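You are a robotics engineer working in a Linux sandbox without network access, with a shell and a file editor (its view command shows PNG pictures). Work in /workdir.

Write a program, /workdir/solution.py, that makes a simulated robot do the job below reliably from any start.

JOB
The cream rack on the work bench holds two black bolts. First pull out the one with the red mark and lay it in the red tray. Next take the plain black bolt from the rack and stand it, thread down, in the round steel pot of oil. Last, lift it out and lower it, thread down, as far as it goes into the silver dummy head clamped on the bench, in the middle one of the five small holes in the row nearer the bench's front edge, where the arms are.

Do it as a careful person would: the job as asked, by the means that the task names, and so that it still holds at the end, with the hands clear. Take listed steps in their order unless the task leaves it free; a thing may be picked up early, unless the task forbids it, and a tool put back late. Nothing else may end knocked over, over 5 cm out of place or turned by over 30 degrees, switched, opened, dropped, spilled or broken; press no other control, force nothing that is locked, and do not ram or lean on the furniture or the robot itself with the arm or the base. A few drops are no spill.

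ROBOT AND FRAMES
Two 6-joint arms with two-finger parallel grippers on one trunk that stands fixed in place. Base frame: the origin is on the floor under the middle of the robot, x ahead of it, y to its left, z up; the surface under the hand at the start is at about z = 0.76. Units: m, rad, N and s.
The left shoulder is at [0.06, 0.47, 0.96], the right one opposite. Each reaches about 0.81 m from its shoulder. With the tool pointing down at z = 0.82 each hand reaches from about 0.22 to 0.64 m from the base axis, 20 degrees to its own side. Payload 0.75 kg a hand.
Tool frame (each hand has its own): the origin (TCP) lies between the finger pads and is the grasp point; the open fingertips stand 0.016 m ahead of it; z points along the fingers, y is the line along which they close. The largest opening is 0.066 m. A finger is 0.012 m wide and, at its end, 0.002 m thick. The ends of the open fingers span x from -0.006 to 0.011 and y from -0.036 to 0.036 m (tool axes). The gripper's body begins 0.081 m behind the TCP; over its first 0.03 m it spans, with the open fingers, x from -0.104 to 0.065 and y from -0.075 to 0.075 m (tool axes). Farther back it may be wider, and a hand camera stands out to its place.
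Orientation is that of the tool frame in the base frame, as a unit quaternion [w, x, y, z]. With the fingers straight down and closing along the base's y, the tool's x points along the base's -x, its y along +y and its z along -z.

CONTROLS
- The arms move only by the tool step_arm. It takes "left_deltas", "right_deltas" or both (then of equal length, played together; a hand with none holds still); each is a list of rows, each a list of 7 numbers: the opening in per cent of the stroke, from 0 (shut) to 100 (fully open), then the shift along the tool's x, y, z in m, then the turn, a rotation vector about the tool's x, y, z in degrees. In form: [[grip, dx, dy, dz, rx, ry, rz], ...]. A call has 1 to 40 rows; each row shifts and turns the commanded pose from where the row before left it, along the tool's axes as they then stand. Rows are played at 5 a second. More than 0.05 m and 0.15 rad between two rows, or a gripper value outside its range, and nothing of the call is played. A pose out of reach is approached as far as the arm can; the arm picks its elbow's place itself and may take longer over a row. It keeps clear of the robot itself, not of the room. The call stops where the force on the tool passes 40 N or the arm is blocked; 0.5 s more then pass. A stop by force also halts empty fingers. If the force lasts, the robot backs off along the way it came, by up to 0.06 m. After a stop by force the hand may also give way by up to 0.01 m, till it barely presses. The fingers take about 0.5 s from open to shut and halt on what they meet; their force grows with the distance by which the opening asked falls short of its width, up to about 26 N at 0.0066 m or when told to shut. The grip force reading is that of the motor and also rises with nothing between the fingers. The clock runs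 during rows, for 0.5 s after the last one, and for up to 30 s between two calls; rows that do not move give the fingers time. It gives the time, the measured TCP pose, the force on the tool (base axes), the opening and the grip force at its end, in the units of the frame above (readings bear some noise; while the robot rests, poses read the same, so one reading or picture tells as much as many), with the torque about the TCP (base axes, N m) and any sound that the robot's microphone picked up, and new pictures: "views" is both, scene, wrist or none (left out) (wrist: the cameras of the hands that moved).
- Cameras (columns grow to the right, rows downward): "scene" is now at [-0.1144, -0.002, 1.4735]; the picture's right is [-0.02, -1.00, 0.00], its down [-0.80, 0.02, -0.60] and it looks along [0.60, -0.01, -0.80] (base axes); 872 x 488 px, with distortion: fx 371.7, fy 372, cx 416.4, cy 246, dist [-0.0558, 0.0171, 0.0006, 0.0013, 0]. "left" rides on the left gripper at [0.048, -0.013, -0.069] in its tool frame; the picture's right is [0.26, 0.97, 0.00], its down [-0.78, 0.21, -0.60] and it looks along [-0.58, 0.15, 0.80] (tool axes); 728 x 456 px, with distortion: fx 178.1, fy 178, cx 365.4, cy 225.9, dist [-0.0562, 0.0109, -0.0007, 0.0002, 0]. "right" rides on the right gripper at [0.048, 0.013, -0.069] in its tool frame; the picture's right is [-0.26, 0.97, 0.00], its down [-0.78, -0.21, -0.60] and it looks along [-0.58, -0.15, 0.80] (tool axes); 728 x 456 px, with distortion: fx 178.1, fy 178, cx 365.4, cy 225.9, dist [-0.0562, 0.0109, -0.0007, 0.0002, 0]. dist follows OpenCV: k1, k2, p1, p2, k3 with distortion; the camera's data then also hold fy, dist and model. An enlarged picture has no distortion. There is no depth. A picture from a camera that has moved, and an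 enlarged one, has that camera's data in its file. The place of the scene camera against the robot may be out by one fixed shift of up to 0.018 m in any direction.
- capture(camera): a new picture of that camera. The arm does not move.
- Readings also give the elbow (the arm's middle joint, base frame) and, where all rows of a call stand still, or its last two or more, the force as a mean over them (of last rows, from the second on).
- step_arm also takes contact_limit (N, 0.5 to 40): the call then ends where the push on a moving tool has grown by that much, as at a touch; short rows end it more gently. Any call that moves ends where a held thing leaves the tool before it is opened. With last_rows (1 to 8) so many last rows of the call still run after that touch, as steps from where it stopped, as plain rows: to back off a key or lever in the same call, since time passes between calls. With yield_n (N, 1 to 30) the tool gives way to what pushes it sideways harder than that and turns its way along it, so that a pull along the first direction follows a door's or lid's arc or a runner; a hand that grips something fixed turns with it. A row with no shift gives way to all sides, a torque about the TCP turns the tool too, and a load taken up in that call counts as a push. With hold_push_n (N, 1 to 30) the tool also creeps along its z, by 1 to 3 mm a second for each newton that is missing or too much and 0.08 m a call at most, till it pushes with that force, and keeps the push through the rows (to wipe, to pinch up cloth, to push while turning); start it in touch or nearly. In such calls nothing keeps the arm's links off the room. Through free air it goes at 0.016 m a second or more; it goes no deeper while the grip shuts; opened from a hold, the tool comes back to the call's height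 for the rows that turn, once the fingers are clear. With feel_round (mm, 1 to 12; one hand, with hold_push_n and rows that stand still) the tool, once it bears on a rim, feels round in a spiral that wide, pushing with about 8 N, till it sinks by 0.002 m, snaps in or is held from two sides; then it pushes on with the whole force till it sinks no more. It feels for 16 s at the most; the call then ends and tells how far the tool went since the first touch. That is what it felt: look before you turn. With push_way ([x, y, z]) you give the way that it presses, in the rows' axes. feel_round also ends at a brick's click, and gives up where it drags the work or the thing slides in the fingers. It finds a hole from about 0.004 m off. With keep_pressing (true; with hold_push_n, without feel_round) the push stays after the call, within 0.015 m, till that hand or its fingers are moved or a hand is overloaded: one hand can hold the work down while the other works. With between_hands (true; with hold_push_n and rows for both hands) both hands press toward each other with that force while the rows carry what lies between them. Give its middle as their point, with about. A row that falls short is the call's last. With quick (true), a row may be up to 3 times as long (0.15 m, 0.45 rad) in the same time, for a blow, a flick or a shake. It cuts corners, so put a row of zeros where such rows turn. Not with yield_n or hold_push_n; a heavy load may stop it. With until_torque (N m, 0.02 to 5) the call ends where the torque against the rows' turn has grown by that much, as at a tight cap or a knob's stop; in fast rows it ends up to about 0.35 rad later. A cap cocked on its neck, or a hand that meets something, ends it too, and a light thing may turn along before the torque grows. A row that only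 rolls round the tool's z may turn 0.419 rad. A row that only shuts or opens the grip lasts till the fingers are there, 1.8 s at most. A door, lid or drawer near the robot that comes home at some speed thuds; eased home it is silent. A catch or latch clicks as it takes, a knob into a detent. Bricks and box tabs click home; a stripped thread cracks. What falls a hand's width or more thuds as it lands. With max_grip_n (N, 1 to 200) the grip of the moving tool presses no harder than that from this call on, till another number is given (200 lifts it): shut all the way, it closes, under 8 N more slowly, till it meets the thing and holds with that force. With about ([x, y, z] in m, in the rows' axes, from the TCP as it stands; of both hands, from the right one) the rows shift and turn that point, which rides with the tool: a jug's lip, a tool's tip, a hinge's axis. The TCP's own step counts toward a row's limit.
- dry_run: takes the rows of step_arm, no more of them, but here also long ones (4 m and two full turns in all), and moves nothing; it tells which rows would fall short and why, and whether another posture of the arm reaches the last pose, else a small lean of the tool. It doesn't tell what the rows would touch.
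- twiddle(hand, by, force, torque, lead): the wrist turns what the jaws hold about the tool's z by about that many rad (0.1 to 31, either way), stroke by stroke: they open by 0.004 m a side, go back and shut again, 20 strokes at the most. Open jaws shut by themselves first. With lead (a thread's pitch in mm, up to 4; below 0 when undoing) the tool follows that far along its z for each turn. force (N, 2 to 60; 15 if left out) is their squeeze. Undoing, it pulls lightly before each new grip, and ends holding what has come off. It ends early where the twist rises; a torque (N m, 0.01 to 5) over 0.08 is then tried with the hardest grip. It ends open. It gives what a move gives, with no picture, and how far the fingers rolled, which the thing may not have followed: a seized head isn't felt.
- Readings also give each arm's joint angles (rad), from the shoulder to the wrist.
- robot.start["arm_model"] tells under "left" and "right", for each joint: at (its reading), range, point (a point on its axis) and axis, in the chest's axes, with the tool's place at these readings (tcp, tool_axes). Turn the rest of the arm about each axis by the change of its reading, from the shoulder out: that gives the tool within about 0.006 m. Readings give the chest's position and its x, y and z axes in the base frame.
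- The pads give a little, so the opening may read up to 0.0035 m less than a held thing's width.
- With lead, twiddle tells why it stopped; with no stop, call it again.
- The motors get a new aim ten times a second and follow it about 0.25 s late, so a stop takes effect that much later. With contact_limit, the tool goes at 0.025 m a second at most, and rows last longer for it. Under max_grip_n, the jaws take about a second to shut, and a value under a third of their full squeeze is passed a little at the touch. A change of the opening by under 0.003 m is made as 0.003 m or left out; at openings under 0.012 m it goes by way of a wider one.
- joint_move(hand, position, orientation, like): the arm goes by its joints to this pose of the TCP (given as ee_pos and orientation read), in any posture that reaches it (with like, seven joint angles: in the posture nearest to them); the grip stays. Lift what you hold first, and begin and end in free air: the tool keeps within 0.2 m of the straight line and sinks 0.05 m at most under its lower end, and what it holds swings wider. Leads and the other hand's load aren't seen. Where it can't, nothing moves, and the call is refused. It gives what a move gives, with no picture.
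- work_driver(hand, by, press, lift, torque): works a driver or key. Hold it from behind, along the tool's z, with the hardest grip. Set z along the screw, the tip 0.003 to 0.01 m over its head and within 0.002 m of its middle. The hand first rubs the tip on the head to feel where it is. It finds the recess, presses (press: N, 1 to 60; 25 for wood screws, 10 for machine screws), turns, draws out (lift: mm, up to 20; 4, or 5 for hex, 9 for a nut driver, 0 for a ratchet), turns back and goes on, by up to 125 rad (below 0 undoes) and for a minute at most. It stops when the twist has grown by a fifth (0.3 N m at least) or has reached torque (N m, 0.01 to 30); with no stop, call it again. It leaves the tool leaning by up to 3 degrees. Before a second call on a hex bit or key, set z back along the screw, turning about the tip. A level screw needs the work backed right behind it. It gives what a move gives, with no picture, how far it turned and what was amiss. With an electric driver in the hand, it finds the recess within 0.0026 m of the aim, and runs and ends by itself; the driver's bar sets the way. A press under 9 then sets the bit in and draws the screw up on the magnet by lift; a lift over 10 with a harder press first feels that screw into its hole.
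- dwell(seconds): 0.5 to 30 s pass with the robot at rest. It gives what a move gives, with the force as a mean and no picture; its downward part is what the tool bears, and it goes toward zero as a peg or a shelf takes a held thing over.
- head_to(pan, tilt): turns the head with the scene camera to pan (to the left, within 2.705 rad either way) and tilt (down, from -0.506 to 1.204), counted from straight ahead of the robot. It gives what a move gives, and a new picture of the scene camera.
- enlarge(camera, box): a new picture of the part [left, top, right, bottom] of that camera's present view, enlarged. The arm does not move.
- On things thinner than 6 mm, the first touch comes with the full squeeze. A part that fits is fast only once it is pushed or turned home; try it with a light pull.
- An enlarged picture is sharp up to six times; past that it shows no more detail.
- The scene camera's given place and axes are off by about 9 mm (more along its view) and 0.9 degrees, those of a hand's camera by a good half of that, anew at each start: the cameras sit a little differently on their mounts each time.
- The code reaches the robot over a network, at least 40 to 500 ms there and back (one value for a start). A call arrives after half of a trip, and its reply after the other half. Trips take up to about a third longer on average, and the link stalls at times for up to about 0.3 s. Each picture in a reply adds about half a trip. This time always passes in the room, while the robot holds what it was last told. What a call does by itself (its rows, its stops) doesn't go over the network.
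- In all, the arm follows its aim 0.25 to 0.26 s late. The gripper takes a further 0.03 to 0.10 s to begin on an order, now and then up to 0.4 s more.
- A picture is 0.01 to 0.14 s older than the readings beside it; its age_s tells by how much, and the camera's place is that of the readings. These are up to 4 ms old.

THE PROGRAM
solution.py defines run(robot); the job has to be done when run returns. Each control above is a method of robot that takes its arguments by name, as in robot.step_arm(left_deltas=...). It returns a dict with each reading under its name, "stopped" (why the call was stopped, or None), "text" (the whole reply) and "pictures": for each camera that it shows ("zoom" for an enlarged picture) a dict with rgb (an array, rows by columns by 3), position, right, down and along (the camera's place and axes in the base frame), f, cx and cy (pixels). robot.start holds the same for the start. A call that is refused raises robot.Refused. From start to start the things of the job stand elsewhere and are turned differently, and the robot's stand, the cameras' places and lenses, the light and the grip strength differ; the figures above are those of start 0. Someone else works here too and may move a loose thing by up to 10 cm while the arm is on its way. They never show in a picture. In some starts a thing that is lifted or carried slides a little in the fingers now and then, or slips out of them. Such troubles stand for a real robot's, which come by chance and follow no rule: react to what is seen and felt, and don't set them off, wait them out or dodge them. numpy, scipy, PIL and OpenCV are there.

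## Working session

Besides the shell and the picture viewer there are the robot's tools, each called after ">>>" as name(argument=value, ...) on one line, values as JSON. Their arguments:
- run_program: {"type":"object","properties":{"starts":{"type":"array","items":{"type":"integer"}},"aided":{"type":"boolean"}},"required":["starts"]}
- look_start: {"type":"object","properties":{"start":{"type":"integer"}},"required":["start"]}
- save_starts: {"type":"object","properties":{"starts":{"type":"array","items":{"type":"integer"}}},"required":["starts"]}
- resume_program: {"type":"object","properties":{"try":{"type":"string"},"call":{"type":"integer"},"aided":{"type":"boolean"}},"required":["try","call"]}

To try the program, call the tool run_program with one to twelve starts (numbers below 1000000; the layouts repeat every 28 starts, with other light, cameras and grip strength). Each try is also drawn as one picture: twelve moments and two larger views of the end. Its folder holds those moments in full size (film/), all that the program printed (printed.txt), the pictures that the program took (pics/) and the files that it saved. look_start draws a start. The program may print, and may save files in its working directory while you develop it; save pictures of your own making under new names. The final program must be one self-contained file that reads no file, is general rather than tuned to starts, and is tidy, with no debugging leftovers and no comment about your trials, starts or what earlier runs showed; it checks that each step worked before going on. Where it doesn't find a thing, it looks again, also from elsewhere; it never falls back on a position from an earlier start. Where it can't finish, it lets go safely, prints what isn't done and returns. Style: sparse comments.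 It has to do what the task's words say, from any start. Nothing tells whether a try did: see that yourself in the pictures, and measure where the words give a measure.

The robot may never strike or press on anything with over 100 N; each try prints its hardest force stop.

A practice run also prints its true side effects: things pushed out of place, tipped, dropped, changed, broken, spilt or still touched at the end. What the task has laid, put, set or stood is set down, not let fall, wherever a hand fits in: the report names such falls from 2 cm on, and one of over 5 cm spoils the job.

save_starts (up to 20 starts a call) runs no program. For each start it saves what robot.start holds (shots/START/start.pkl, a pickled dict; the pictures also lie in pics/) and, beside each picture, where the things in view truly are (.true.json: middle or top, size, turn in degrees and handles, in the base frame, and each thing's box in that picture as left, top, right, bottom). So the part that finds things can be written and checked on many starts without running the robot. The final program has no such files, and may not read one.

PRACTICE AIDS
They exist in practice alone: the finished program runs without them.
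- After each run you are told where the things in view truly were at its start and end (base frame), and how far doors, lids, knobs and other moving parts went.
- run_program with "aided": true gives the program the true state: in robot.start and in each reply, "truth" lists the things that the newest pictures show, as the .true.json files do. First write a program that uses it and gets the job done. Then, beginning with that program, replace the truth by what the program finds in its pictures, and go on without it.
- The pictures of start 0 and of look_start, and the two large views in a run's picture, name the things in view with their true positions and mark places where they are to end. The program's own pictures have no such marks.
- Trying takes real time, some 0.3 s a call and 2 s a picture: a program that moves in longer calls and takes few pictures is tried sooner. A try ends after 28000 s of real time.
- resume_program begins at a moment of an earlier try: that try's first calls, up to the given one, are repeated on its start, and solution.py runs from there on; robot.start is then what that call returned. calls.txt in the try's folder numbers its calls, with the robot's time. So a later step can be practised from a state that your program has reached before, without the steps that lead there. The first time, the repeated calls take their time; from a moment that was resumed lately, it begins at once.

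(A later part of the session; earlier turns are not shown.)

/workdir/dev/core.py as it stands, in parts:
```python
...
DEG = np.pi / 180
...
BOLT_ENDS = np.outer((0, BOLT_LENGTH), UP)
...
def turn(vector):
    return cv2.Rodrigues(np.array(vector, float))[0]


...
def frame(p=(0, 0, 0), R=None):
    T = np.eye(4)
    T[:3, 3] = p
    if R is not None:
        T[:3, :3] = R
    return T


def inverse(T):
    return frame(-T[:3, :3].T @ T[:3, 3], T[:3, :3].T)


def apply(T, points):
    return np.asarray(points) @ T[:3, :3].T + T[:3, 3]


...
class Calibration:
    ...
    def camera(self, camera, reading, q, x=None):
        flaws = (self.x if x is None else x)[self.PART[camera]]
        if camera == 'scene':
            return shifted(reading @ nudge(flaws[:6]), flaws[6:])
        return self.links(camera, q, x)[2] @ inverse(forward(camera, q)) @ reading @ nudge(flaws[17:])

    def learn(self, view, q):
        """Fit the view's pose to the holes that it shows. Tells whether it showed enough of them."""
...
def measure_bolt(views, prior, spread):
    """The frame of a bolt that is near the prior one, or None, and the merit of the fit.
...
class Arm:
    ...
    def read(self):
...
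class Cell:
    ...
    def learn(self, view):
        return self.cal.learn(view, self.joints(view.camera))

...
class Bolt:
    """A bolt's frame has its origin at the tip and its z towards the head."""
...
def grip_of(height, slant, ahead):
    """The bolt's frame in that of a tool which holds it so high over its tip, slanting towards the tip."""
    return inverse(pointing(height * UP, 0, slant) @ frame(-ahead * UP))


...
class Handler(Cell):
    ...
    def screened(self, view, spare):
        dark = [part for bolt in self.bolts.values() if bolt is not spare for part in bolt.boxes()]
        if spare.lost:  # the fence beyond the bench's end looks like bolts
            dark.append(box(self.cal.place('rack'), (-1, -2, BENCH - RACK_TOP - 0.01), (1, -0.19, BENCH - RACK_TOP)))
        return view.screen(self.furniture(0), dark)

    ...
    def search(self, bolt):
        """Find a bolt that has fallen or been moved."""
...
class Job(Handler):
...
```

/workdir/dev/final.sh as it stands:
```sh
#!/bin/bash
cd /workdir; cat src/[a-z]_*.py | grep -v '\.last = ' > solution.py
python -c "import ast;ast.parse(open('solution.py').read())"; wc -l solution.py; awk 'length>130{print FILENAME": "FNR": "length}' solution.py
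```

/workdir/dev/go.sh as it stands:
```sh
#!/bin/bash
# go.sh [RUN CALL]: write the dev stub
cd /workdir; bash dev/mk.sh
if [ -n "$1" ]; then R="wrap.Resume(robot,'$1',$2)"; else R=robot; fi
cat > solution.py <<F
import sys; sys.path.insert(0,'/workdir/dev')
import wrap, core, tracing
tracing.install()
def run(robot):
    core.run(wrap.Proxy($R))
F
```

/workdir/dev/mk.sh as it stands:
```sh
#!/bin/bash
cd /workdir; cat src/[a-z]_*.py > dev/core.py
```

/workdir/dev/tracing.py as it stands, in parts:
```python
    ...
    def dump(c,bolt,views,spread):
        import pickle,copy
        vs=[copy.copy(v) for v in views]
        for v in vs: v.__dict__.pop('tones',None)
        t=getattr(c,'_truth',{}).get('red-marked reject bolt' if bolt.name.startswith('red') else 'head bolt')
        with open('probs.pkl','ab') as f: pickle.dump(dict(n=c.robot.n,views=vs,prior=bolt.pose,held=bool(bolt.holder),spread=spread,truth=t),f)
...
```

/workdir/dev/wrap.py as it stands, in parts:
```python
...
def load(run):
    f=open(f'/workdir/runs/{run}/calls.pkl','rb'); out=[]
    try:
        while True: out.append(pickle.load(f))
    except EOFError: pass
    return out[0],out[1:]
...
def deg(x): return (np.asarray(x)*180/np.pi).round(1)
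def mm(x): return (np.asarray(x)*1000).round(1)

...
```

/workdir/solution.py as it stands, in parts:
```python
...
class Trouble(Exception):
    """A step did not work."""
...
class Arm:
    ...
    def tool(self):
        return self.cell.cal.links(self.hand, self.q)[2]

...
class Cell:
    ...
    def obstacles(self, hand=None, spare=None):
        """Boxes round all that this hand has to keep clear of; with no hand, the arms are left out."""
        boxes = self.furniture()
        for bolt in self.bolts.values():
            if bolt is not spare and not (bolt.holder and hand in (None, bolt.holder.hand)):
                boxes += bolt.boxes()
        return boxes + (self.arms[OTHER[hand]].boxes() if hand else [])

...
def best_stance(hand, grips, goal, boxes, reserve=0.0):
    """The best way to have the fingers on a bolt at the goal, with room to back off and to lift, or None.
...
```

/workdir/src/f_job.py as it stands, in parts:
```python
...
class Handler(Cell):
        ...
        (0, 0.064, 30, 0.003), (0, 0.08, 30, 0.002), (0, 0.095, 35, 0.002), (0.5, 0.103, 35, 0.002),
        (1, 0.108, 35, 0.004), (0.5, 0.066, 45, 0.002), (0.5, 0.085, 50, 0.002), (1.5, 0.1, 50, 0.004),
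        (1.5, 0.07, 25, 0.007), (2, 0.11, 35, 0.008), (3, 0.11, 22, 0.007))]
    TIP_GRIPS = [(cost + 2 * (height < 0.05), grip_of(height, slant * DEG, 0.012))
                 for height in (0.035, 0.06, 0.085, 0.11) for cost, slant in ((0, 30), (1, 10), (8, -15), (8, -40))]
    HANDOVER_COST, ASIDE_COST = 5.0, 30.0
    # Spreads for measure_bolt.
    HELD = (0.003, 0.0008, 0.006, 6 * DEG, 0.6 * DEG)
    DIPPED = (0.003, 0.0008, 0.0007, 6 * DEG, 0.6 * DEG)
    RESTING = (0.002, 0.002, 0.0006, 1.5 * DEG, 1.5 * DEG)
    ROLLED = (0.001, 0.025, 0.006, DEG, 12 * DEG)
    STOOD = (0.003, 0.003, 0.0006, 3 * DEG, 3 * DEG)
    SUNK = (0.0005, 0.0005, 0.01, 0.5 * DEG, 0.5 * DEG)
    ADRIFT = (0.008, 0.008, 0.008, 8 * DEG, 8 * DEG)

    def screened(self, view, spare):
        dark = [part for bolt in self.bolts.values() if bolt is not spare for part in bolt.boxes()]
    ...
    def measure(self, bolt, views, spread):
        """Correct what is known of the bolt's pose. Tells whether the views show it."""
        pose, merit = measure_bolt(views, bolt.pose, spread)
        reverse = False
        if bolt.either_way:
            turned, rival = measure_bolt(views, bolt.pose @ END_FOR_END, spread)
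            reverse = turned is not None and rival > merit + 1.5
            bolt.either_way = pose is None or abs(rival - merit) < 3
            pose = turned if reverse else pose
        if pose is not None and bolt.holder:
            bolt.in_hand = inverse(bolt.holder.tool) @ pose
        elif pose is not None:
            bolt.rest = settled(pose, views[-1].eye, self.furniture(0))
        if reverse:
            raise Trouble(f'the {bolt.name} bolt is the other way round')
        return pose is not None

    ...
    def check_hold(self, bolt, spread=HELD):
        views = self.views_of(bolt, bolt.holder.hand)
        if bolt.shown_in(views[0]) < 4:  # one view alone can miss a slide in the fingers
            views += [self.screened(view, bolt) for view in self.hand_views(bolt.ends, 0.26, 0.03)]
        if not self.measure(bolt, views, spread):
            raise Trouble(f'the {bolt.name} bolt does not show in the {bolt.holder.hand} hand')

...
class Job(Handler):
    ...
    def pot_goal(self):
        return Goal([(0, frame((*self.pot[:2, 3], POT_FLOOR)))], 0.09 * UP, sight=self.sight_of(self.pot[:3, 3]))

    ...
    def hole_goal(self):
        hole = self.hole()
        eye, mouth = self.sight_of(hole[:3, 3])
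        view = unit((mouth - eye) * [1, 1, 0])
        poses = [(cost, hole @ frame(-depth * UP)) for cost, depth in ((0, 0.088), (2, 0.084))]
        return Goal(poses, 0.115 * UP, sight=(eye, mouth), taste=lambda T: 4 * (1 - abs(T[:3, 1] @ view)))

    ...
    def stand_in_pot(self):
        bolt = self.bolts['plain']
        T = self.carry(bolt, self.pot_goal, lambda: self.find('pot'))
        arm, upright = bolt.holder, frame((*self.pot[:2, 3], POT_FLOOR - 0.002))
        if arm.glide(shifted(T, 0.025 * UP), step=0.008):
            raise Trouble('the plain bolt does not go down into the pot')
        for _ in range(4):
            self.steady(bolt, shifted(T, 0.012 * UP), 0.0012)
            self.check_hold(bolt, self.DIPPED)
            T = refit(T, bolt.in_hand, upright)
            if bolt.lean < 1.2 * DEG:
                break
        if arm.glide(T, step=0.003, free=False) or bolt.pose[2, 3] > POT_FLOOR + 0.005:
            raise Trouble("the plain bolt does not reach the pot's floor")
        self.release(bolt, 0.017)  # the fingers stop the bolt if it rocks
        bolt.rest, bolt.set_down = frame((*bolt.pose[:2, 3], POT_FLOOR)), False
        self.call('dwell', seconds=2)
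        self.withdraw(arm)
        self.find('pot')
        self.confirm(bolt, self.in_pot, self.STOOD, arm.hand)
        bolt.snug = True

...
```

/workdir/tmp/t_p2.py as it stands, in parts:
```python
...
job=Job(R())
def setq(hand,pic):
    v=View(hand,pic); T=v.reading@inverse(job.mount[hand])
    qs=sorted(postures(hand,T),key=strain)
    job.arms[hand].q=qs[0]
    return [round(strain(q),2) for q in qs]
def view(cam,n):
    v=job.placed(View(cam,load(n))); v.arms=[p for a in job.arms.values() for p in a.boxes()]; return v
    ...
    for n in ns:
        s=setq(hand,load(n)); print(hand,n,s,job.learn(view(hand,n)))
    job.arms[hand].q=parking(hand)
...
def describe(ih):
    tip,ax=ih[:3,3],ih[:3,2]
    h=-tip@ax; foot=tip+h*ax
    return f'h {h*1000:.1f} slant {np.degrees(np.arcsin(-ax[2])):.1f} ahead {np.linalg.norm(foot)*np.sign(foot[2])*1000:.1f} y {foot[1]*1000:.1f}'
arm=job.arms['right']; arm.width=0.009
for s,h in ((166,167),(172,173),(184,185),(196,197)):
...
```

```bash
cd /workdir && cat > tmp/t_w1.py <<'EOF'
import os; os.environ['OMP_NUM_THREADS']='1'; os.environ['OPENBLAS_NUM_THREADS']='1'
import sys,json,glob,pickle,time; sys.path.insert(0,'/workdir/dev')
import numpy as np, core
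from core import *
cv2.setNumThreads(1)
from wrap import mm,deg
SLID=(0.012,0.0008,0.025,18*DEG,0.6*DEG)
def probs(run):
    f=open(run,'rb')
    try:
        while True: yield pickle.load(f)
    except EOFError: pass
def off(a,b):
    if a is None or b is None: return 'None'
    return '%.1f'%(1000*np.linalg.norm(apply(a,BOLT_ENDS)-apply(b,BOLT_ENDS),axis=1).max())
runs=sorted(glob.glob('/workdir/runs/049_*/probs.pkl')+glob.glob('/workdir/runs/05[458]_*/probs.pkl'))[int(sys.argv[1])::2]
rng=np.random.default_rng(int(sys.argv[1]))
for run in runs:
    for p in probs(run):
        if not p['held']: continue
        views,prior=p['views'],p['prior']
        t=time.time()
        a,ma=measure_bolt(views,prior,p['spread']); la=measure_bolt.last
        b,mb=measure_bolt(views,prior,SLID)
        line='%s #%d %s %s narrow %.1f (%.2f) moved %s | wide %+.1f off %s'%(run.split('/')[-2],p['n'],''.join(v.camera[0] for v in views),'H' if p['spread']==Job.HELD else 'D',ma,la[0]/la[1],off(a,prior),mb-ma,off(a,b))
        if a is not None and p['spread']==Job.HELD:
            # a prior from which the bolt has slid down and turned about the grip
            s,r,x=rng.uniform(0.015,0.035),rng.uniform(-18,18)*DEG,rng.uniform(-0.008,0.008)
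            wrong=a@frame((x,0,0.1))@frame(R=turn([0,r,0]))@frame((0,0,-0.1+s))
            c,mc=measure_bolt(views,wrong,Job.HELD); d,md=measure_bolt(views,wrong,SLID)
            line+=' | slid %.0f %.0f %.0f: narrow %+.1f off %s, wide %+.1f off %s'%(s*1000,r/DEG,x*1000,mc-ma,off(a,c),md-ma,off(a,d))
        print(line,'t %.1f'%(time.time()-t),flush=True)
EOF
(timeout 540 python3 tmp/t_w1.py 0 > tmp/w1_0.txt 2>&1 &  timeout 540 python3 tmp/t_w1.py 1 > tmp/w1_1.txt 2>&1; wait); wc -l tmp/w1_?.txt; head -40 tmp/w1_0.txt | cut -c5-
```

```text
   91 tmp/w1_0.txt
   79 tmp/w1_1.txt
  170 total
start2001 #90 sr H narrow 14.9 (0.57) moved 4.9 | wide +0.0 off 0.2 | slid 28 -8 -7: narrow -0.1 off 0.9, wide +0.0 off 0.2 t 4.6
start2001 #116 sr H narrow 8.7 (0.54) moved 2.2 | wide +0.2 off 25.6 | slid 15 11 7: narrow +0.0 off 0.6, wide +0.2 off 25.6 t 4.9
start2001 #126 sr D narrow 7.5 (0.48) moved 4.3 | wide +0.0 off 4.7 t 2.3
start2001 #130 sr D narrow 9.3 (0.52) moved 6.0 | wide +0.1 off 1.3 t 2.5
start2001 #134 sr D narrow 6.7 (0.41) moved 2.0 | wide -0.6 off 5.5 t 2.5
start2001 #178 sl H narrow 14.9 (0.62) moved 1.1 | wide +0.0 off 0.2 | slid 27 8 1: narrow +0.0 off 0.4, wide +0.0 off 2.9 t 4.7
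start2001 #184 sl D narrow 12.7 (0.55) moved 0.8 | wide +0.0 off 0.2 t 2.5
start2001 #211 sl H narrow 17.7 (0.64) moved 0.9 | wide +0.0 off 0.1 | slid 34 11 -8: narrow +0.1 off 0.2, wide +0.1 off 0.2 t 4.6
start2001 #218 sl H narrow 17.7 (0.66) moved 0.5 | wide -0.0 off 0.0 | slid 32 -17 4: narrow +0.0 off 0.2, wide +0.1 off 0.2 t 4.6
start2075 #89 sr H narrow 16.4 (0.59) moved 4.2 | wide +0.2 off 2.2 | slid 19 13 1: narrow +0.0 off 0.4, wide -0.0 off 0.5 t 4.6
start2075 #96 sl H narrow 16.7 (0.63) moved 2.8 | wide +0.0 off 0.0 | slid 21 -3 -8: narrow +0.1 off 1.7, wide +0.1 off 0.5 t 4.9
start2075 #108 sl H narrow 9.3 (0.56) moved 2.2 | wide -0.0 off 0.2 | slid 17 6 2: narrow +0.1 off 0.4, wide +0.1 off 0.3 t 4.6
start2075 #136 sr H narrow 13.5 (0.60) moved 1.5 | wide -0.1 off 0.3 | slid 27 -4 8: narrow +0.2 off 0.3, wide +0.1 off 0.4 t 4.6
start2075 #143 sr D narrow 9.4 (0.51) moved 2.3 | wide +0.7 off 2.9 t 2.4
start2075 #147 sr D narrow 9.0 (0.50) moved 0.8 | wide +1.8 off 3.6 t 2.5
start2075 #176 sl H narrow 20.2 (0.68) moved 2.2 | wide +0.0 off 0.0 | slid 35 7 2: narrow +0.0 off 0.1, wide +0.0 off 0.1 t 4.7
start2075 #181 sl H narrow 20.9 (0.70) moved 1.1 | wide -0.0 off 0.1 | slid 29 -4 -6: narrow +0.0 off 0.1, wide +0.0 off 0.1 t 4.8
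start2149 #93 sr H narrow 15.3 (0.59) moved 3.0 | wide +0.0 off 0.2 | slid 29 1 -3: narrow -0.0 off 0.4, wide +0.0 off 0.2 t 4.6
start2149 #122 sr H narrow 15.2 (0.64) moved 1.7 | wide +0.0 off 0.0 | slid 25 14 7: narrow +0.1 off 1.0, wide +0.1 off 0.6 t 4.7
start2149 #131 sr D narrow 9.4 (0.47) moved 2.3 | wide +1.6 off 6.5 t 2.5
start2149 #160 sl H narrow 19.1 (0.67) moved 2.5 | wide -0.0 off 0.0 | slid 22 3 -3: narrow -0.0 off 0.1, wide +0.0 off 0.1 t 4.4
start2149 #169 sl H narrow 19.3 (0.66) moved 1.9 | wide +0.0 off 0.0 | slid 27 -6 -2: narrow +0.1 off 0.2, wide +0.0 off 0.2 t 4.4
start2223 #89 sr H narrow 14.5 (0.59) moved 9.5 | wide +0.0 off 0.2 | slid 33 -10 2: narrow +0.0 off 0.5, wide +0.0 off 0.2 t 4.6
start2223 #95 sr H narrow 15.8 (0.63) moved 0.9 | wide +0.0 off 0.1 | slid 17 12 5: narrow -0.0 off 0.5, wide +0.0 off 0.3 t 4.4
start2223 #120 sr H narrow 13.3 (0.55) moved 2.8 | wide -0.0 off 0.2 | slid 20 14 -7: narrow -0.0 off 0.0, wide -0.0 off 0.2 t 4.5
start2223 #128 sr D narrow 10.4 (0.47) moved 1.5 | wide +1.6 off 4.3 t 2.2
start2223 #160 sl H narrow 18.4 (0.65) moved 2.4 | wide +0.0 off 0.0 | slid 22 -13 -1: narrow +0.0 off 0.2, wide +0.0 off 0.2 t 4.5
start2223 #169 sl H narrow 18.8 (0.66) moved 0.5 | wide -0.0 off 0.0 | slid 31 -10 -7: narrow +0.0 off 0.1, wide +0.0 off 0.1 t 4.3
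start2297 #90 sr H narrow 16.0 (0.61) moved 3.6 | wide -0.0 off 0.1 | slid 23 -11 -7: narrow -0.5 off 2.3, wide +0.0 off 0.1 t 4.8
start2297 #116 sr H narrow 13.0 (0.55) moved 1.8 | wide +0.3 off 4.3 | slid 27 -7 3: narrow +0.0 off 0.2, wide +0.4 off 4.3 t 4.7
start2297 #123 sr D narrow 9.6 (0.48) moved 1.9 | wide +0.0 off 0.2 t 2.2
start2297 #145 sr H narrow 19.2 (0.62) moved 40.1 | wide +0.0 off 0.1 | slid 19 16 -2: narrow +0.0 off 0.1, wide +0.0 off 0.1 t 4.0
start2297 #151 sr H narrow 20.0 (0.64) moved 1.0 | wide -0.0 off 0.0 | slid 17 5 7: narrow -0.0 off 0.0, wide -0.0 off 0.1 t 3.5
start2297 #160 sr D narrow 16.3 (0.55) moved 4.0 | wide +0.1 off 1.5 t 1.8
start2297 #164 sr D narrow 15.0 (0.53) moved 0.9 | wide +0.8 off 3.0 t 1.7
start2297 #191 sr H narrow 14.7 (0.71) moved 23.4 | wide -0.5 off 4.2 | slid 24 16 -0: narrow +0.0 off 0.7, wide +0.1 off 0.8 t 3.3
start2297 #196 sr H narrow 17.3 (0.67) moved 6.9 | wide +0.0 off 0.1 | slid 24 4 8: narrow +0.1 off 0.2, wide +0.1 off 0.3 t 3.4
start2297 #205 sr H narrow 16.6 (0.67) moved 6.4 | wide +0.0 off 0.1 | slid 34 -1 4: narrow +0.1 off 0.3, wide +0.1 off 0.4 t 3.4
start2297 #213 sr H narrow 16.9 (0.70) moved 5.6 | wide +0.0 off 0.0 | slid 25 1 5: narrow +0.0 off 0.1, wide +0.0 off 0.0 t 3.5
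start2297 #218 sr H narrow 16.0 (0.67) moved 1.0 | wide +0.0 off 0.1 | slid 23 8 3: narrow -0.3 off 3.3, wide +0.0 off 0.2 t 3.6
```

```bash
cd /workdir && cat > tmp/t_w1s.py <<'EOF'
import re,glob,numpy as np
L=[l for f in glob.glob('/workdir/tmp/w1_?.txt') for l in open(f)]
w=[];s=[]
for l in L:
    m=re.search(r'(\w) narrow ([-\d.]+) \(([-\d.a-z]+)\) moved (\S+) \| wide ([-+\d.]+) off (\S+)',l)
    w.append((m[1],float(m[5]),m[6],l))
    m=re.search(r'narrow ([-+\d.]+) off (\S+), wide ([-+\d.]+) off (\S+)',l)
    if m: s.append((float(m[1]),m[2],float(m[3]),m[4],l))
for k in 'HD':
    g=np.array([x[1] for x in w if x[0]==k]); print(k,len(g),'gain of wide: max',np.sort(g)[-5:])
print('gains > 1.5'); [print(' ',x[3].strip()) for x in w if x[1]>1.5]
bad=lambda o:o=='None' or float(o)>8
print('slid',len(s),'narrow bad',sum(bad(x[1]) for x in s),'wide bad',sum(bad(x[3]) for x in s))
[print(' ',x[4].strip()) for x in s if bad(x[1]) or bad(x[3])]
r=np.array([float(re.search(r'\(([-\d.a-z]+)\)',x[3])[1]) for x in w if x[0]=='H']); print('ratios',np.percentile(r,[0,2,5,25,50]))
EOF
python3 tmp/t_w1s.py
cat > tmp/t_p3.py <<'EOF'
exec(open('/workdir/tmp/t_p2.py').read().split("arm=job.arms['right']")[0].replace("print(hand,n,s,job.learn(view(hand,n)))","job.learn(view(hand,n))"))
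arm=job.arms['right']; arm.width=0.009
SLID=(0.012,0.0008,0.025,18*DEG,0.6*DEG)
out=[]
for s,h in ((166,167),(172,173),(184,185),(196,197)):
    setq('right',load(h)); T=arm.tool
    for hh,sl,ah in ((0.085,50,0.002),(0.083,44.5,-0.0025),(0.066,45,0.002),(0.08,30,0.002)):
        b=Bolt('plain',None); b.holder=arm; b.in_hand=grip_of(hh,sl*DEG,ah); job.bolts={'plain':b}
        vs=[job.screened(view('scene',s),b),job.screened(view('right',h),b)]
        out.append((s,vs,b.pose,T))
        for sp in (Job.HELD,SLID):
            pose,merit=measure_bolt(vs,b.pose,sp); ev,si=measure_bolt.last
            print(s,'prior',hh,sl,'W' if sp is SLID else 'n','merit %.1f (%.2f)'%(merit,ev/si), None if pose is None else describe(inverse(T)@pose),flush=True)
pickle.dump(out,open('/workdir/tmp/p6110.pkl','wb'))
EOF
timeout 500 python3 tmp/t_p3.py
```

```text
H 133 gain of wide: max [0.3 0.4 0.5 1.  1.7]
D 37 gain of wide: max [1.4 1.6 1.6 1.8 2.6]
gains > 1.5
  054_start3474 #105 srl H narrow 5.6 (0.42) moved 7.9 | wide +1.7 off 26.9 | slid 22 2 -5: narrow -0.3 off 10.4, wide +1.4 off 18.8 t 5.1
  054_start3474 #140 sr D narrow 7.4 (0.46) moved 1.0 | wide +2.6 off 6.8 t 1.8
  049_start2075 #147 sr D narrow 9.0 (0.50) moved 0.8 | wide +1.8 off 3.6 t 2.5
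  049_start2149 #131 sr D narrow 9.4 (0.47) moved 2.3 | wide +1.6 off 6.5 t 2.5
  049_start2223 #128 sr D narrow 10.4 (0.47) moved 1.5 | wide +1.6 off 4.3 t 2.2
slid 133 narrow bad 12 wide bad 3
  049_start2186 #90 sr H narrow 6.9 (0.56) moved 4.5 | wide +0.1 off 13.3 | slid 27 -9 5: narrow -2.1 off 25.6, wide +0.2 off 6.3 t 4.6
  049_start2334 #117 sr H narrow 13.4 (0.56) moved 2.3 | wide -0.0 off 0.0 | slid 34 -13 -0: narrow -8.1 off 37.7, wide +0.0 off 0.2 t 4.2
  049_start2334 #296 sr H narrow 13.9 (0.71) moved 7.0 | wide +0.0 off 2.5 | slid 32 -16 5: narrow -6.3 off 30.5, wide +0.1 off 0.4 t 3.3
  054_start3474 #105 srl H narrow 5.6 (0.42) moved 7.9 | wide +1.7 off 26.9 | slid 22 2 -5: narrow -0.3 off 10.4, wide +1.4 off 18.8 t 5.1
  055_start27 #107 srl H narrow 12.4 (0.50) moved 5.3 | wide +0.1 off 0.2 | slid 23 6 -1: narrow -3.2 off 17.2, wide +0.1 off 0.3 t 5.1
  058_start5012 #148 sl H narrow 20.1 (0.66) moved 22.7 | wide -0.0 off 0.0 | slid 32 -14 4: narrow -5.3 off 27.0, wide +0.0 off 0.1 t 3.5
  049_start2001 #116 sr H narrow 8.7 (0.54) moved 2.2 | wide +0.2 off 25.6 | slid 15 11 7: narrow +0.0 off 0.6, wide +0.2 off 25.6 t 4.9
  054_start27 #107 srl H narrow 13.2 (0.56) moved 5.9 | wide +0.0 off 0.5 | slid 31 -1 -4: narrow -3.2 off 25.4, wide +0.1 off 0.4 t 4.9
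  054_start27 #137 sr H narrow 13.0 (0.61) moved 1.8 | wide -0.0 off 0.3 | slid 31 15 -4: narrow -5.5 off 33.0, wide +0.0 off 0.6 t 3.4
  054_start4034 #105 srl H narrow 6.0 (0.45) moved 6.2 | wide +1.0 off 20.4 | slid 30 0 7: narrow +1.4 off 28.7, wide +1.3 off 28.6 t 5.1
  055_start3474 #188 sl H narrow 17.9 (0.62) moved 23.2 | wide +0.0 off 0.0 | slid 27 13 -6: narrow -5.2 off 18.5, wide +0.1 off 0.2 t 3.7
  055_start4062 #125 srl H narrow 15.8 (0.58) moved 3.1 | wide +0.0 off 0.0 | slid 34 -13 6: narrow -6.3 off 23.8, wide +0.0 off 0.0 t 5.2
  058_start5073 #239 sl H narrow 18.0 (0.61) moved 1.1 | wide -0.0 off 0.0 | slid 26 -18 4: narrow -4.6 off 26.4, wide +0.0 off 0.1 t 3.4
ratios [0.42   0.4964 0.536  0.59   0.63  ]
True
True
pot [419.6  39.7 820. ]
166 prior 0.085 50 n merit 5.7 (0.35) h 83.1 slant 44.5 ahead -2.5 y 0.6
166 prior 0.085 50 W merit 12.6 (0.48) h 118.7 slant 32.4 ahead 10.8 y 0.1
166 prior 0.083 44.5 n merit 5.7 (0.35) h 83.1 slant 44.5 ahead -2.5 y 0.6
166 prior 0.083 44.5 W merit 12.6 (0.48) h 118.7 slant 32.4 ahead 10.8 y 0.1
166 prior 0.066 45 n merit 5.7 (0.35) h 83.1 slant 44.5 ahead -2.5 y 0.6
166 prior 0.066 45 W merit 12.6 (0.48) h 118.7 slant 32.4 ahead 10.8 y 0.1
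166 prior 0.08 30 n merit 12.6 (0.48) h 118.6 slant 32.4 ahead 10.8 y 0.1
166 prior 0.08 30 W merit 12.6 (0.48) h 118.7 slant 32.4 ahead 10.8 y 0.1
172 prior 0.085 50 n merit 6.8 (0.39) h 84.9 slant 45.4 ahead -4.1 y 0.8
172 prior 0.085 50 W merit 13.6 (0.50) h 122.2 slant 33.8 ahead 8.8 y 0.1
172 prior 0.083 44.5 n merit 6.7 (0.39) h 84.8 slant 45.4 ahead -4.0 y 0.7
172 prior 0.083 44.5 W merit 13.6 (0.50) h 122.2 slant 33.8 ahead 8.8 y 0.1
172 prior 0.066 45 n merit 13.6 (0.50) h 122.2 slant 33.8 ahead 8.8 y 0.1
172 prior 0.066 45 W merit 13.6 (0.50) h 122.2 slant 33.8 ahead 8.8 y 0.1
172 prior 0.08 30 n merit 6.4 (0.37) h 85.1 slant 45.1 ahead -3.6 y 0.6
172 prior 0.08 30 W merit 13.6 (0.50) h 122.2 slant 33.8 ahead 8.8 y 0.1
184 prior 0.085 50 n merit 3.3 (0.29) None
184 prior 0.085 50 W merit 8.5 (0.44) h 95.0 slant -1.0 ahead 12.8 y 0.2
184 prior 0.083 44.5 n merit 3.3 (0.29) None
184 prior 0.083 44.5 W merit 8.5 (0.44) h 95.0 slant -1.0 ahead 12.8 y 0.2
184 prior 0.066 45 n merit 2.4 (0.24) None
184 prior 0.066 45 W merit 8.5 (0.44) h 95.0 slant -1.0 ahead 12.9 y 0.2
184 prior 0.08 30 n merit 3.6 (0.28) None
184 prior 0.08 30 W merit 8.5 (0.44) h 95.1 slant -1.0 ahead 12.9 y 0.2
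196 prior 0.085 50 n merit 8.8 (0.42) h 78.0 slant 0.1 ahead 13.7 y 0.2
196 prior 0.085 50 W merit 12.6 (0.54) h 105.5 slant 0.5 ahead 13.4 y 0.3
196 prior 0.083 44.5 n merit 8.3 (0.41) h 85.3 slant 4.0 ahead 9.4 y 0.6
196 prior 0.083 44.5 W merit 12.6 (0.54) h 105.5 slant 0.5 ahead 13.4 y 0.3
196 prior 0.066 45 n merit 8.8 (0.42) h 77.9 slant 0.0 ahead 13.6 y 0.2
196 prior 0.066 45 W merit 12.6 (0.54) h 105.5 slant 0.5 ahead 13.4 y 0.3
196 prior 0.08 30 n merit 8.3 (0.41) h 85.3 slant 4.1 ahead 9.4 y 0.6
196 prior 0.08 30 W merit 12.6 (0.54) h 105.5 slant 0.4 ahead 13.4 y 0.3
```

```bash
cd /workdir && python3 - <<'EOF'
p='src/f_job.py'; s=open(p).read()
def rep(a,b):
    global s
    assert s.count(a)==1,a
    s=s.replace(a,b)
rep("""    DIPPED = (0.003,""","""    SLID = (0.012, 0.0008, 0.025, 18 * DEG, 0.6 * DEG)
    DIPPED = (0.003,""")
rep("""            pose = turned if reverse else pose
""","""            pose = turned if reverse else pose
        elif bolt.holder:  # a near fit can be a false one after a long slide in the fingers
            slid, rival = measure_bolt(views, bolt.pose, self.SLID)
            pose = slid if slid is not None and rival > merit + 3 else pose
""")
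rep("""            self.check_hold(bolt, self.DIPPED)
""","""            self.check_hold(bolt, self.DIPPED)
            if bolt.lean > 10 * DEG:
                raise Trouble('the plain bolt has turned in the fingers')
""")
open(p,'w').write(s)
EOF
bash dev/mk.sh && cat > tmp/t_p4.py <<'EOF'
exec(open('/workdir/tmp/t_p2.py').read().split("arm=job.arms['right']")[0].replace("print(hand,n,s,job.learn(view(hand,n)))","job.learn(view(hand,n))"))
arm=job.arms['right']; arm.width=0.009
b=Bolt('plain',None); b.holder=arm; arm.held=b; job.bolts={'plain':b}
for s,h,spread in ((166,167,Job.HELD),(172,173,Job.HELD),(184,185,Job.DIPPED)):
    setq('right',load(h)); b.in_hand=grip_of(0.085,50*DEG,0.002)
    vs=[job.screened(view('scene',s),b),job.screened(view('right',h),b)]
    print(s,job.measure(b,vs,spread),describe(b.in_hand),'lean',deg(b.lean))
    for name,goal in (('pot',job.pot_goal()),('hole',job.hole_goal())):
        st=best_stance('right',[(0,b.in_hand)],goal,job.obstacles(None,b))
        print('  ',name,None if st is None else (round(st.cost,1),mm(st.tool[:3,3]),deg(st.q)))
EOF
timeout 500 python3 tmp/t_p4.py; bash dev/final.sh; grep -n '.\{121,\}' solution.py; diff solution.py tmp/fallback_061.py; cp solution.py tmp/cand_062.py
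```

```text
True
True
pot [419.6  39.7 820. ]
166 True h 118.7 slant 32.4 ahead 10.8 y 0.1 lean 17.3
   pot (np.float64(1.0), array([417.8,  29. , 882.7]), array([  45.4,   36.3,   89.9,   87.1,   28.8, -107. ]))
   hole None
172 True h 122.2 slant 33.8 ahead 8.8 y 0.1 lean 10.8
   pot (np.float64(0.8), array([421.2,  31. , 886.2]), array([ 40.9,  43.6,  74. ,  67.5,  50.5, -99.9]))
   hole None
184 True h 95.0 slant -1.0 ahead 12.8 y 0.2 lean 47.2
   pot (np.float64(0.3), array([415.4,  27.5, 859. ]), array([ 47.2,  49.1,  99.4, -26. , -62.2,  13.2]))
   hole None
1841 solution.py
1294d1293
<     SLID = (0.012, 0.0008, 0.025, 18 * DEG, 0.6 * DEG)
1394,1396d1392
<         elif bolt.holder:  # a near fit can be a false one after a long slide in the fingers
<             slid, rival = measure_bolt(views, bolt.pose, self.SLID)
<             pose = slid if slid is not None and rival > merit + 3 else pose
1711,1712d1706
<             if bolt.lean > 10 * DEG:
<                 raise Trouble('the plain bolt has turned in the fingers')
```

```bash
cd /workdir && bash dev/go.sh && cat solution.py
```

```text
import sys; sys.path.insert(0,'/workdir/dev')
import wrap, core, tracing
tracing.install()
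def run(robot):
    core.run(wrap.Proxy(robot))
```

>>> run_program(starts=[6110])

```text
start 6110: the program ran to its end; ended at 546 s after 244 calls; force stops 0; side effects: none; picture: runs/063_start6110/film.png
truly, at the start (base frame, m): red-marked reject bolt middle [0.55, -0.212, 0.837], turned 48.0 degrees; reject tray top [0.369, 0.305, 0.764], turned 176.0 degrees; head bolt middle [0.5, -0.168, 0.837], turned -90.0 degrees; steel oil pot middle [0.418, 0.036, 0.79], turned -20.0 degrees; red parts tray middle [0.369, 0.305, 0.78], turned 176.0 degrees; probe tool zero button middle [0.518, 0.503, 1.016], slid to -0.0 (shut 0.0, open 0.004); dummy head on the bench middle [0.63, 0.133, 0.843], turned -90.0 degrees; probe tool slide switch middle [0.518, 0.547, 1.016], slid to 0.0 (shut 0.0, open 0.012); fourth probe middle [0.52, 0.539, 0.845], slid to -0.0 (shut 0.0, open 0.014); green run-out button middle [0.515, -0.362, 0.836], slid to -0.0 (shut 0.0, open 0.004)
truly, at the end (base frame, m): red-marked reject bolt middle [0.373, 0.301, 0.771], turned -92.0 degrees; reject tray top [0.369, 0.305, 0.764], turned 176.0 degrees; head bolt middle [0.583, 0.144, 0.843], turned 32.0 degrees; steel oil pot middle [0.418, 0.034, 0.79], turned -21.0 degrees; probe tool zero button middle [0.518, 0.503, 1.016], slid to -0.0 (shut 0.0, open 0.004); probe tool slide switch middle [0.518, 0.547, 1.016], slid to 0.0 (shut 0.0, open 0.012); right seat foot middle [0.52, 0.491, 0.89], slid to -0.0 (shut 0.0, open 0.003); multi-probe tool middle [0.531, 0.635, 0.973], turned -90.0 degrees; green run-out button middle [0.515, -0.362, 0.836], slid to -0.0 (shut 0.0, open 0.004); red parts tray middle [0.369, 0.305, 0.78], turned 176.0 degrees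; fourth probe middle [0.52, 0.539, 0.845], slid to -0.0 (shut 0.0, open 0.014); black run-in button middle [0.515, -0.302, 0.836], slid to -0.0 (shut 0.0, open 0.004); third probe middle [0.52, 0.635, 0.845], slid to -0.0 (shut 0.0, open 0.014)
truly, parts that move: probe tool zero button slides from 0 (shut) to 4 (open) mm: -0 at the start, -0 to -0 on the way, -0 at the end; probe tool slide switch slides from 0 (shut) to 12 (open) mm: 0 at the start, 0 to 0 on the way, 0 at the end; fourth probe slides from 0 (shut) to 14 (open) mm: -0 at the start, -0 to -0 on the way, -0 at the end; green run-out button slides from 0 (shut) to 4 (open) mm: -0 at the start, -0 to -0 on the way, -0 at the end; black run-in button slides from 0 (shut) to 4 (open) mm: -0 at the start, -0 to -0 on the way, -0 at the end; third probe slides from 0 (shut) to 14 (open) mm: -0 at the start, -0 to -0 on the way, -0 at the end; right seat foot slides from 0 (shut) to 3 (open) mm: -0 at the start, -0 to -0 on the way, -0 at the end; main switch turns from 0 (shut) to 90 (open) degrees: 90 at the start, 90 to 90 on the way, 90 at the end
Trouble: the plain bolt does not show where it was let go
Done
```

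```bash
cd /workdir && cp tmp/cand_062.py solution.py; grep -v 'travel\|learn\|grip \(left\|right\)' runs/063_start6110/log.txt | cut -c1-190 | sed -n '/stand_in_pot/,$p' | head -70; ps aux --sort=-%cpu | head -4 | cut -c1-150
```

```text
#117 == stand_in_pot t 257.6
#117 == pick_up t 257.6
#120 seize right cost 1.7 h 86.5 slant 50.0 az 70.0 [ 25.  30.  98.  55.  34. -87.]
#126 measure True [19.6 30. ] plain centre [ 499.7 -164.1  836.8] tilt 0.7 [-0.6 -0.3] 
#127    ease right [ 490.2 -189.6  883.6] miss [0.3 0.1 0.9] [0.1 0.  0.2]  F [-14.  -8.   3.] 
#128    glide right [ 498.8 -165.6  853. ] miss [-0.3 -0.2  0.6] [-0.1 -0.3  0.1]  F [-13.  -8.   4.] 
#129 seized plain centre [ 499.9 -164.2  836.8] tilt 1.0 [-1.  -0.2] grip h 87.0 slant 50.0 ahead 0.6 y 0.0
#130    glide right [ 499.2 -164.3  933.8] miss [-0.2  0.8 -1. ] [ 0.3  0.4 -0.1] tip miss [-0.8  1.2 -1. ] F [ -3.  -0. -11.] 
#133 found pot [418.7  39.4] 0.0 []
#136 measure True [16.4 31. ] plain centre [419.   40.1 924.1] tilt 0.9 [0.9 0.2] grip h 86.9 slant 49.5 ahead 0.4 y 0.5 
#137    glide right [418.   38.9 874.1] miss [-0.3  0.1 -1.8] [-0.1  0.   0.1] tip miss [-0.4 -0.  -1.8] F [4. 4. 4.] 
#138    ease right [419.   37.8 862.7] miss [ 0.7 -1.  -0.2] [-0.  -0.  -0.2] tip miss [ 0.7 -1.1 -0.2] F [4. 4. 6.] 
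#139    ease right [418.6  39.1 862. ] miss [ 0.2  0.3 -0.9] [-0.  -0.2 -0.1] tip miss [ 0.5  0.2 -0.9] F [3. 4. 5.] 
#142 measure True [15.8 30. ] plain centre [419.5  39.7 845.9] tilt 0.6 [0.2 0.6] grip h 86.5 slant 49.0 ahead 0.8 y 0.5 
#143    glide right [417.9  39.  850.8] miss [0.1 0.7 2.2] [ 0.1  0.4 -0.1] tip miss [-0.5  0.9  2.2] F [4. 5. 6.] 
#147    glide right [413.9   4.8 886.2] miss [ 2.1 -0.3  1.4] [ 0.4 -0.2 -0.1]  F [14. 16. -6.] 
#148 found pot [416.9  37. ] 0.0 []
#151 measure False [ 5.9 46. ] plain centre [418.2  40.3 835. ] tilt 0.0 [0. 0.] 
TROUBLE the plain bolt does not show where it was let go
#154 found tray [366.8 308. ] -4.1 []
#155 found pot [417.3  37.7] 0.0 []
#157 measure True [13.3 25. ] red-marked centre [371.8 303.7 771.1] tilt 88.0 [-57.2   3.5] 
#157 == search plain centre [418.2  40.3 835. ] tilt 0.0 [0. 0.]
  fit_fallen ['scene', 'left'] [28.5 55.4] [[417.0, 70.0, 766.0], [419.0, -38.0, 858.0]]
#166 searched plain centre [418.3  15.9 811.9] tilt 49.3 [  0.8 -43.4] 
#166 == stand_in_pot t 371.8
#166 == pick_up t 371.8
#166 seize right cost 3.6 h 110.3 slant 35.0 az 39.8 [ 58.  44. 109.  22. -55.  36.]
#174 measure True [15.9 33. ] plain centre [417.6  14.9 813.6] tilt 48.7 [  0.4 -43.1] 
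#175    ease right [383.3 -39.8 845.8] miss [-1.   0.6  0.5] [0.4 0.1 0.1]  F [ -7. -11.   7.] 
#176    glide right [414.6 -15.2 839.4] miss [-0.2  0.2  0.7] [0.5 0.  0.2]  F [ -9. -11.   8.] 
#177 seized plain centre [417.6  14.9 813.6] tilt 49.0 [  0.5 -43.3] grip h 110.1 slant 35.2 ahead 2.5 y -0.0
#178    glide right [415.  -36.1 919.8] miss [-0.4 -0.4 -1. ] [-0.3  0.3  0.1] tip miss [-0.9 -0.8 -1.5] F [  6.  10. -11.] 
#181 found pot [418.6  37.5] 0.0 []
#184 measure True [16.5 36. ] plain centre [416.5  38.2 924.2] tilt 0.4 [0.1 0.4] grip h 111.3 slant 34.8 ahead 2.7 y 0.3 
#185    glide right [417.4  35.2 900.9] miss [-0.8  0.9  0.5] [ 0.  -0.   0.1] tip miss [-0.8  1.   0.5] F [2. 3. 5.] 
#186    ease right [418.1  34.8 887.1] miss [-0.2  0.6 -0.2] [-0.1  0.1  0.2] tip miss [-0.5  0.5 -0.2] F [2. 2. 5.] 
#189 measure True [20.6 36. ] plain centre [417.6  37.3 844. ] tilt 0.3 [0.3 0.1] grip h 113.5 slant 34.8 ahead 2.3 y 0.8 
#190    glide right [418.6  34.7 876.6] miss [-0.1  0.   1. ] [-0.  -0.1  0.1] tip miss [ 0.1 -0.   1. ] F [4. 3. 4.] 
#194    glide right [410.4  -6.2 902.2] miss [-0.4  0.  -0.8] [-0.3 -0.6  0.4]  F [12. 15. -6.] 
#195 found pot [416.5  37.2] 0.0 []
#198 measure True [21.3 43. ] plain centre [418.8  37.6 834.7] tilt 0.3 [-0.1  0.3] 
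#198 == set_in_head t 439.9
#198 == pick_up t 439.9
#200 seize left cost 4.2 h 110.3 slant 35.0 az -109.8 [-34.  41.  80. -64.  62. 111.]
#206 measure True [21.5 43. ] plain centre [419.9  37.4 834.5] tilt 0.0 [-0. -0.] 
#207    ease left [432.5  71.2 898.8] miss [ 0.2 -0.1  2.1] [ 0.1 -0.3 -0. ]  F [-13.   9.   3.] 
#208    glide left [421.1  40.2 873.7] miss [ 0.  -0.3 -0.1] [-0.1 -0.1  0. ]  F [-14.  11.   4.] 
#209 seized plain centre [420.6  37.2 834.5] tilt 0.4 [-0.3  0.1] grip h 110.0 slant 34.9 ahead 2.3 y -0.0
#210    glide left [420.5  41.  958.9] miss [-0.7  0.9  1.2] [ 0.3 -0.   0. ] tip miss [-0.7  1.4  1.1] F [ -2.  -0. -10.] 
#215 measure True [24.7 37. ] plain centre [581.  148.3 969.9] tilt 0.3 [-0.2 -0.1] grip h 109.8 slant 35.1 ahead 2.9 y 1.4 
#216    ease left [577.7 153.  989.6] miss [-0.9  1.  -2.2] [0.3 0.2 0.1] tip miss [-1.2  1.5 -2.2] F [ 4. -0.  6.] 
#217    ease left [578.3 151.7 990.9] miss [-0.3 -0.3 -0.9] [-0.  -0.2  0. ] tip miss [ 0.  -0.3 -0.9] F [ 3. -0.  5.] 
#220 measure True [25.5 37. ] plain centre [579.9 148.7 948.4] tilt 0.2 [-0.1 -0.1] grip h 112.3 slant 34.9 ahead 2.9 y 1.4 
#221    glide left [578.4 151.2 978. ] miss [-0.4 -0.8 -0.4] [ 0.2 -0.1 -0.5] tip miss [-0.3 -0.4 -0.4] F [ 5. -1.  5.] 
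#222    glide left [578.4 151.2 946.3] miss [-0.4 -0.7 -0.1] [ 0.1  0.2 -0.6] tip miss [-0.8 -0.5 -0.1] F [ 5. -2.  5.] 
#223    glide left [578.6 151.1 916.2] miss [-0.2 -0.9 -0.2] [-0.1  0.2 -0.7] tip miss [-0.7 -1.  -0.2] F [ 2. -0.  6.] 
#224    glide left [579.6 151.4 892.6] miss [ 0.8 -0.5  0.2] [-0.1  0.  -0.5] tip miss [ 0.6 -0.8  0.2] F [4. 0. 4.] 
#228    glide left [566.8 188.9 923.3] miss [ 1.6 -0.9  3.5] [-0.5 -0.3 -0. ]  F [19. -7. -6.] 
#232 measure True [5.1 7. ] plain centre [580.6 148.5 841.8] tilt 0.3 [ 0.  -0.3] 
#233 found tray [366.8 307.8] -4.0 []
#234 found pot [418.2  37.6] 0.0 []
#236 measure True [5.2 7. ] plain centre [580.5 148.2 841.8] tilt 0.3 [ 0.1 -0.3] 
#238 measure True [13.4 25. ] red-marked centre [371.9 303.6 771.1] tilt 88.0 [-57.2   3.6] 
#239 found tray [366.7 307.8] 176.0 []
#240 found pot [418.5  37.6] 0.0 []
#242 measure True [5.2 7. ] plain centre [580.5 148.2 841.8] tilt 0.4 [ 0.1 -0.3] 
#244 measure True [13.1 25. ] red-marked centre [371.9 303.6 771.1] tilt 88.0 [-57.2   3.5] 
USER       PID %CPU %MEM    VSZ   RSS TTY      STAT START   TIME COMMAND
root         1  0.3  0.3  67188 14616 ?        S<Ll Dec25   3:58 /process_api --firecracker-init --addr 0.0.0.0:2024 --max-ws-buffer-size 32768 --bloc
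root      6443  0.3  0.0      0     0 ?        I    Dec25   2:45 [kdamond.0]
```

```bash
cd /workdir && cmp solution.py tmp/cand_062.py && grep -c '' solution.py && grep -n 'open(\|sys.path\|\.last\b' solution.py
```

```text
1841
```

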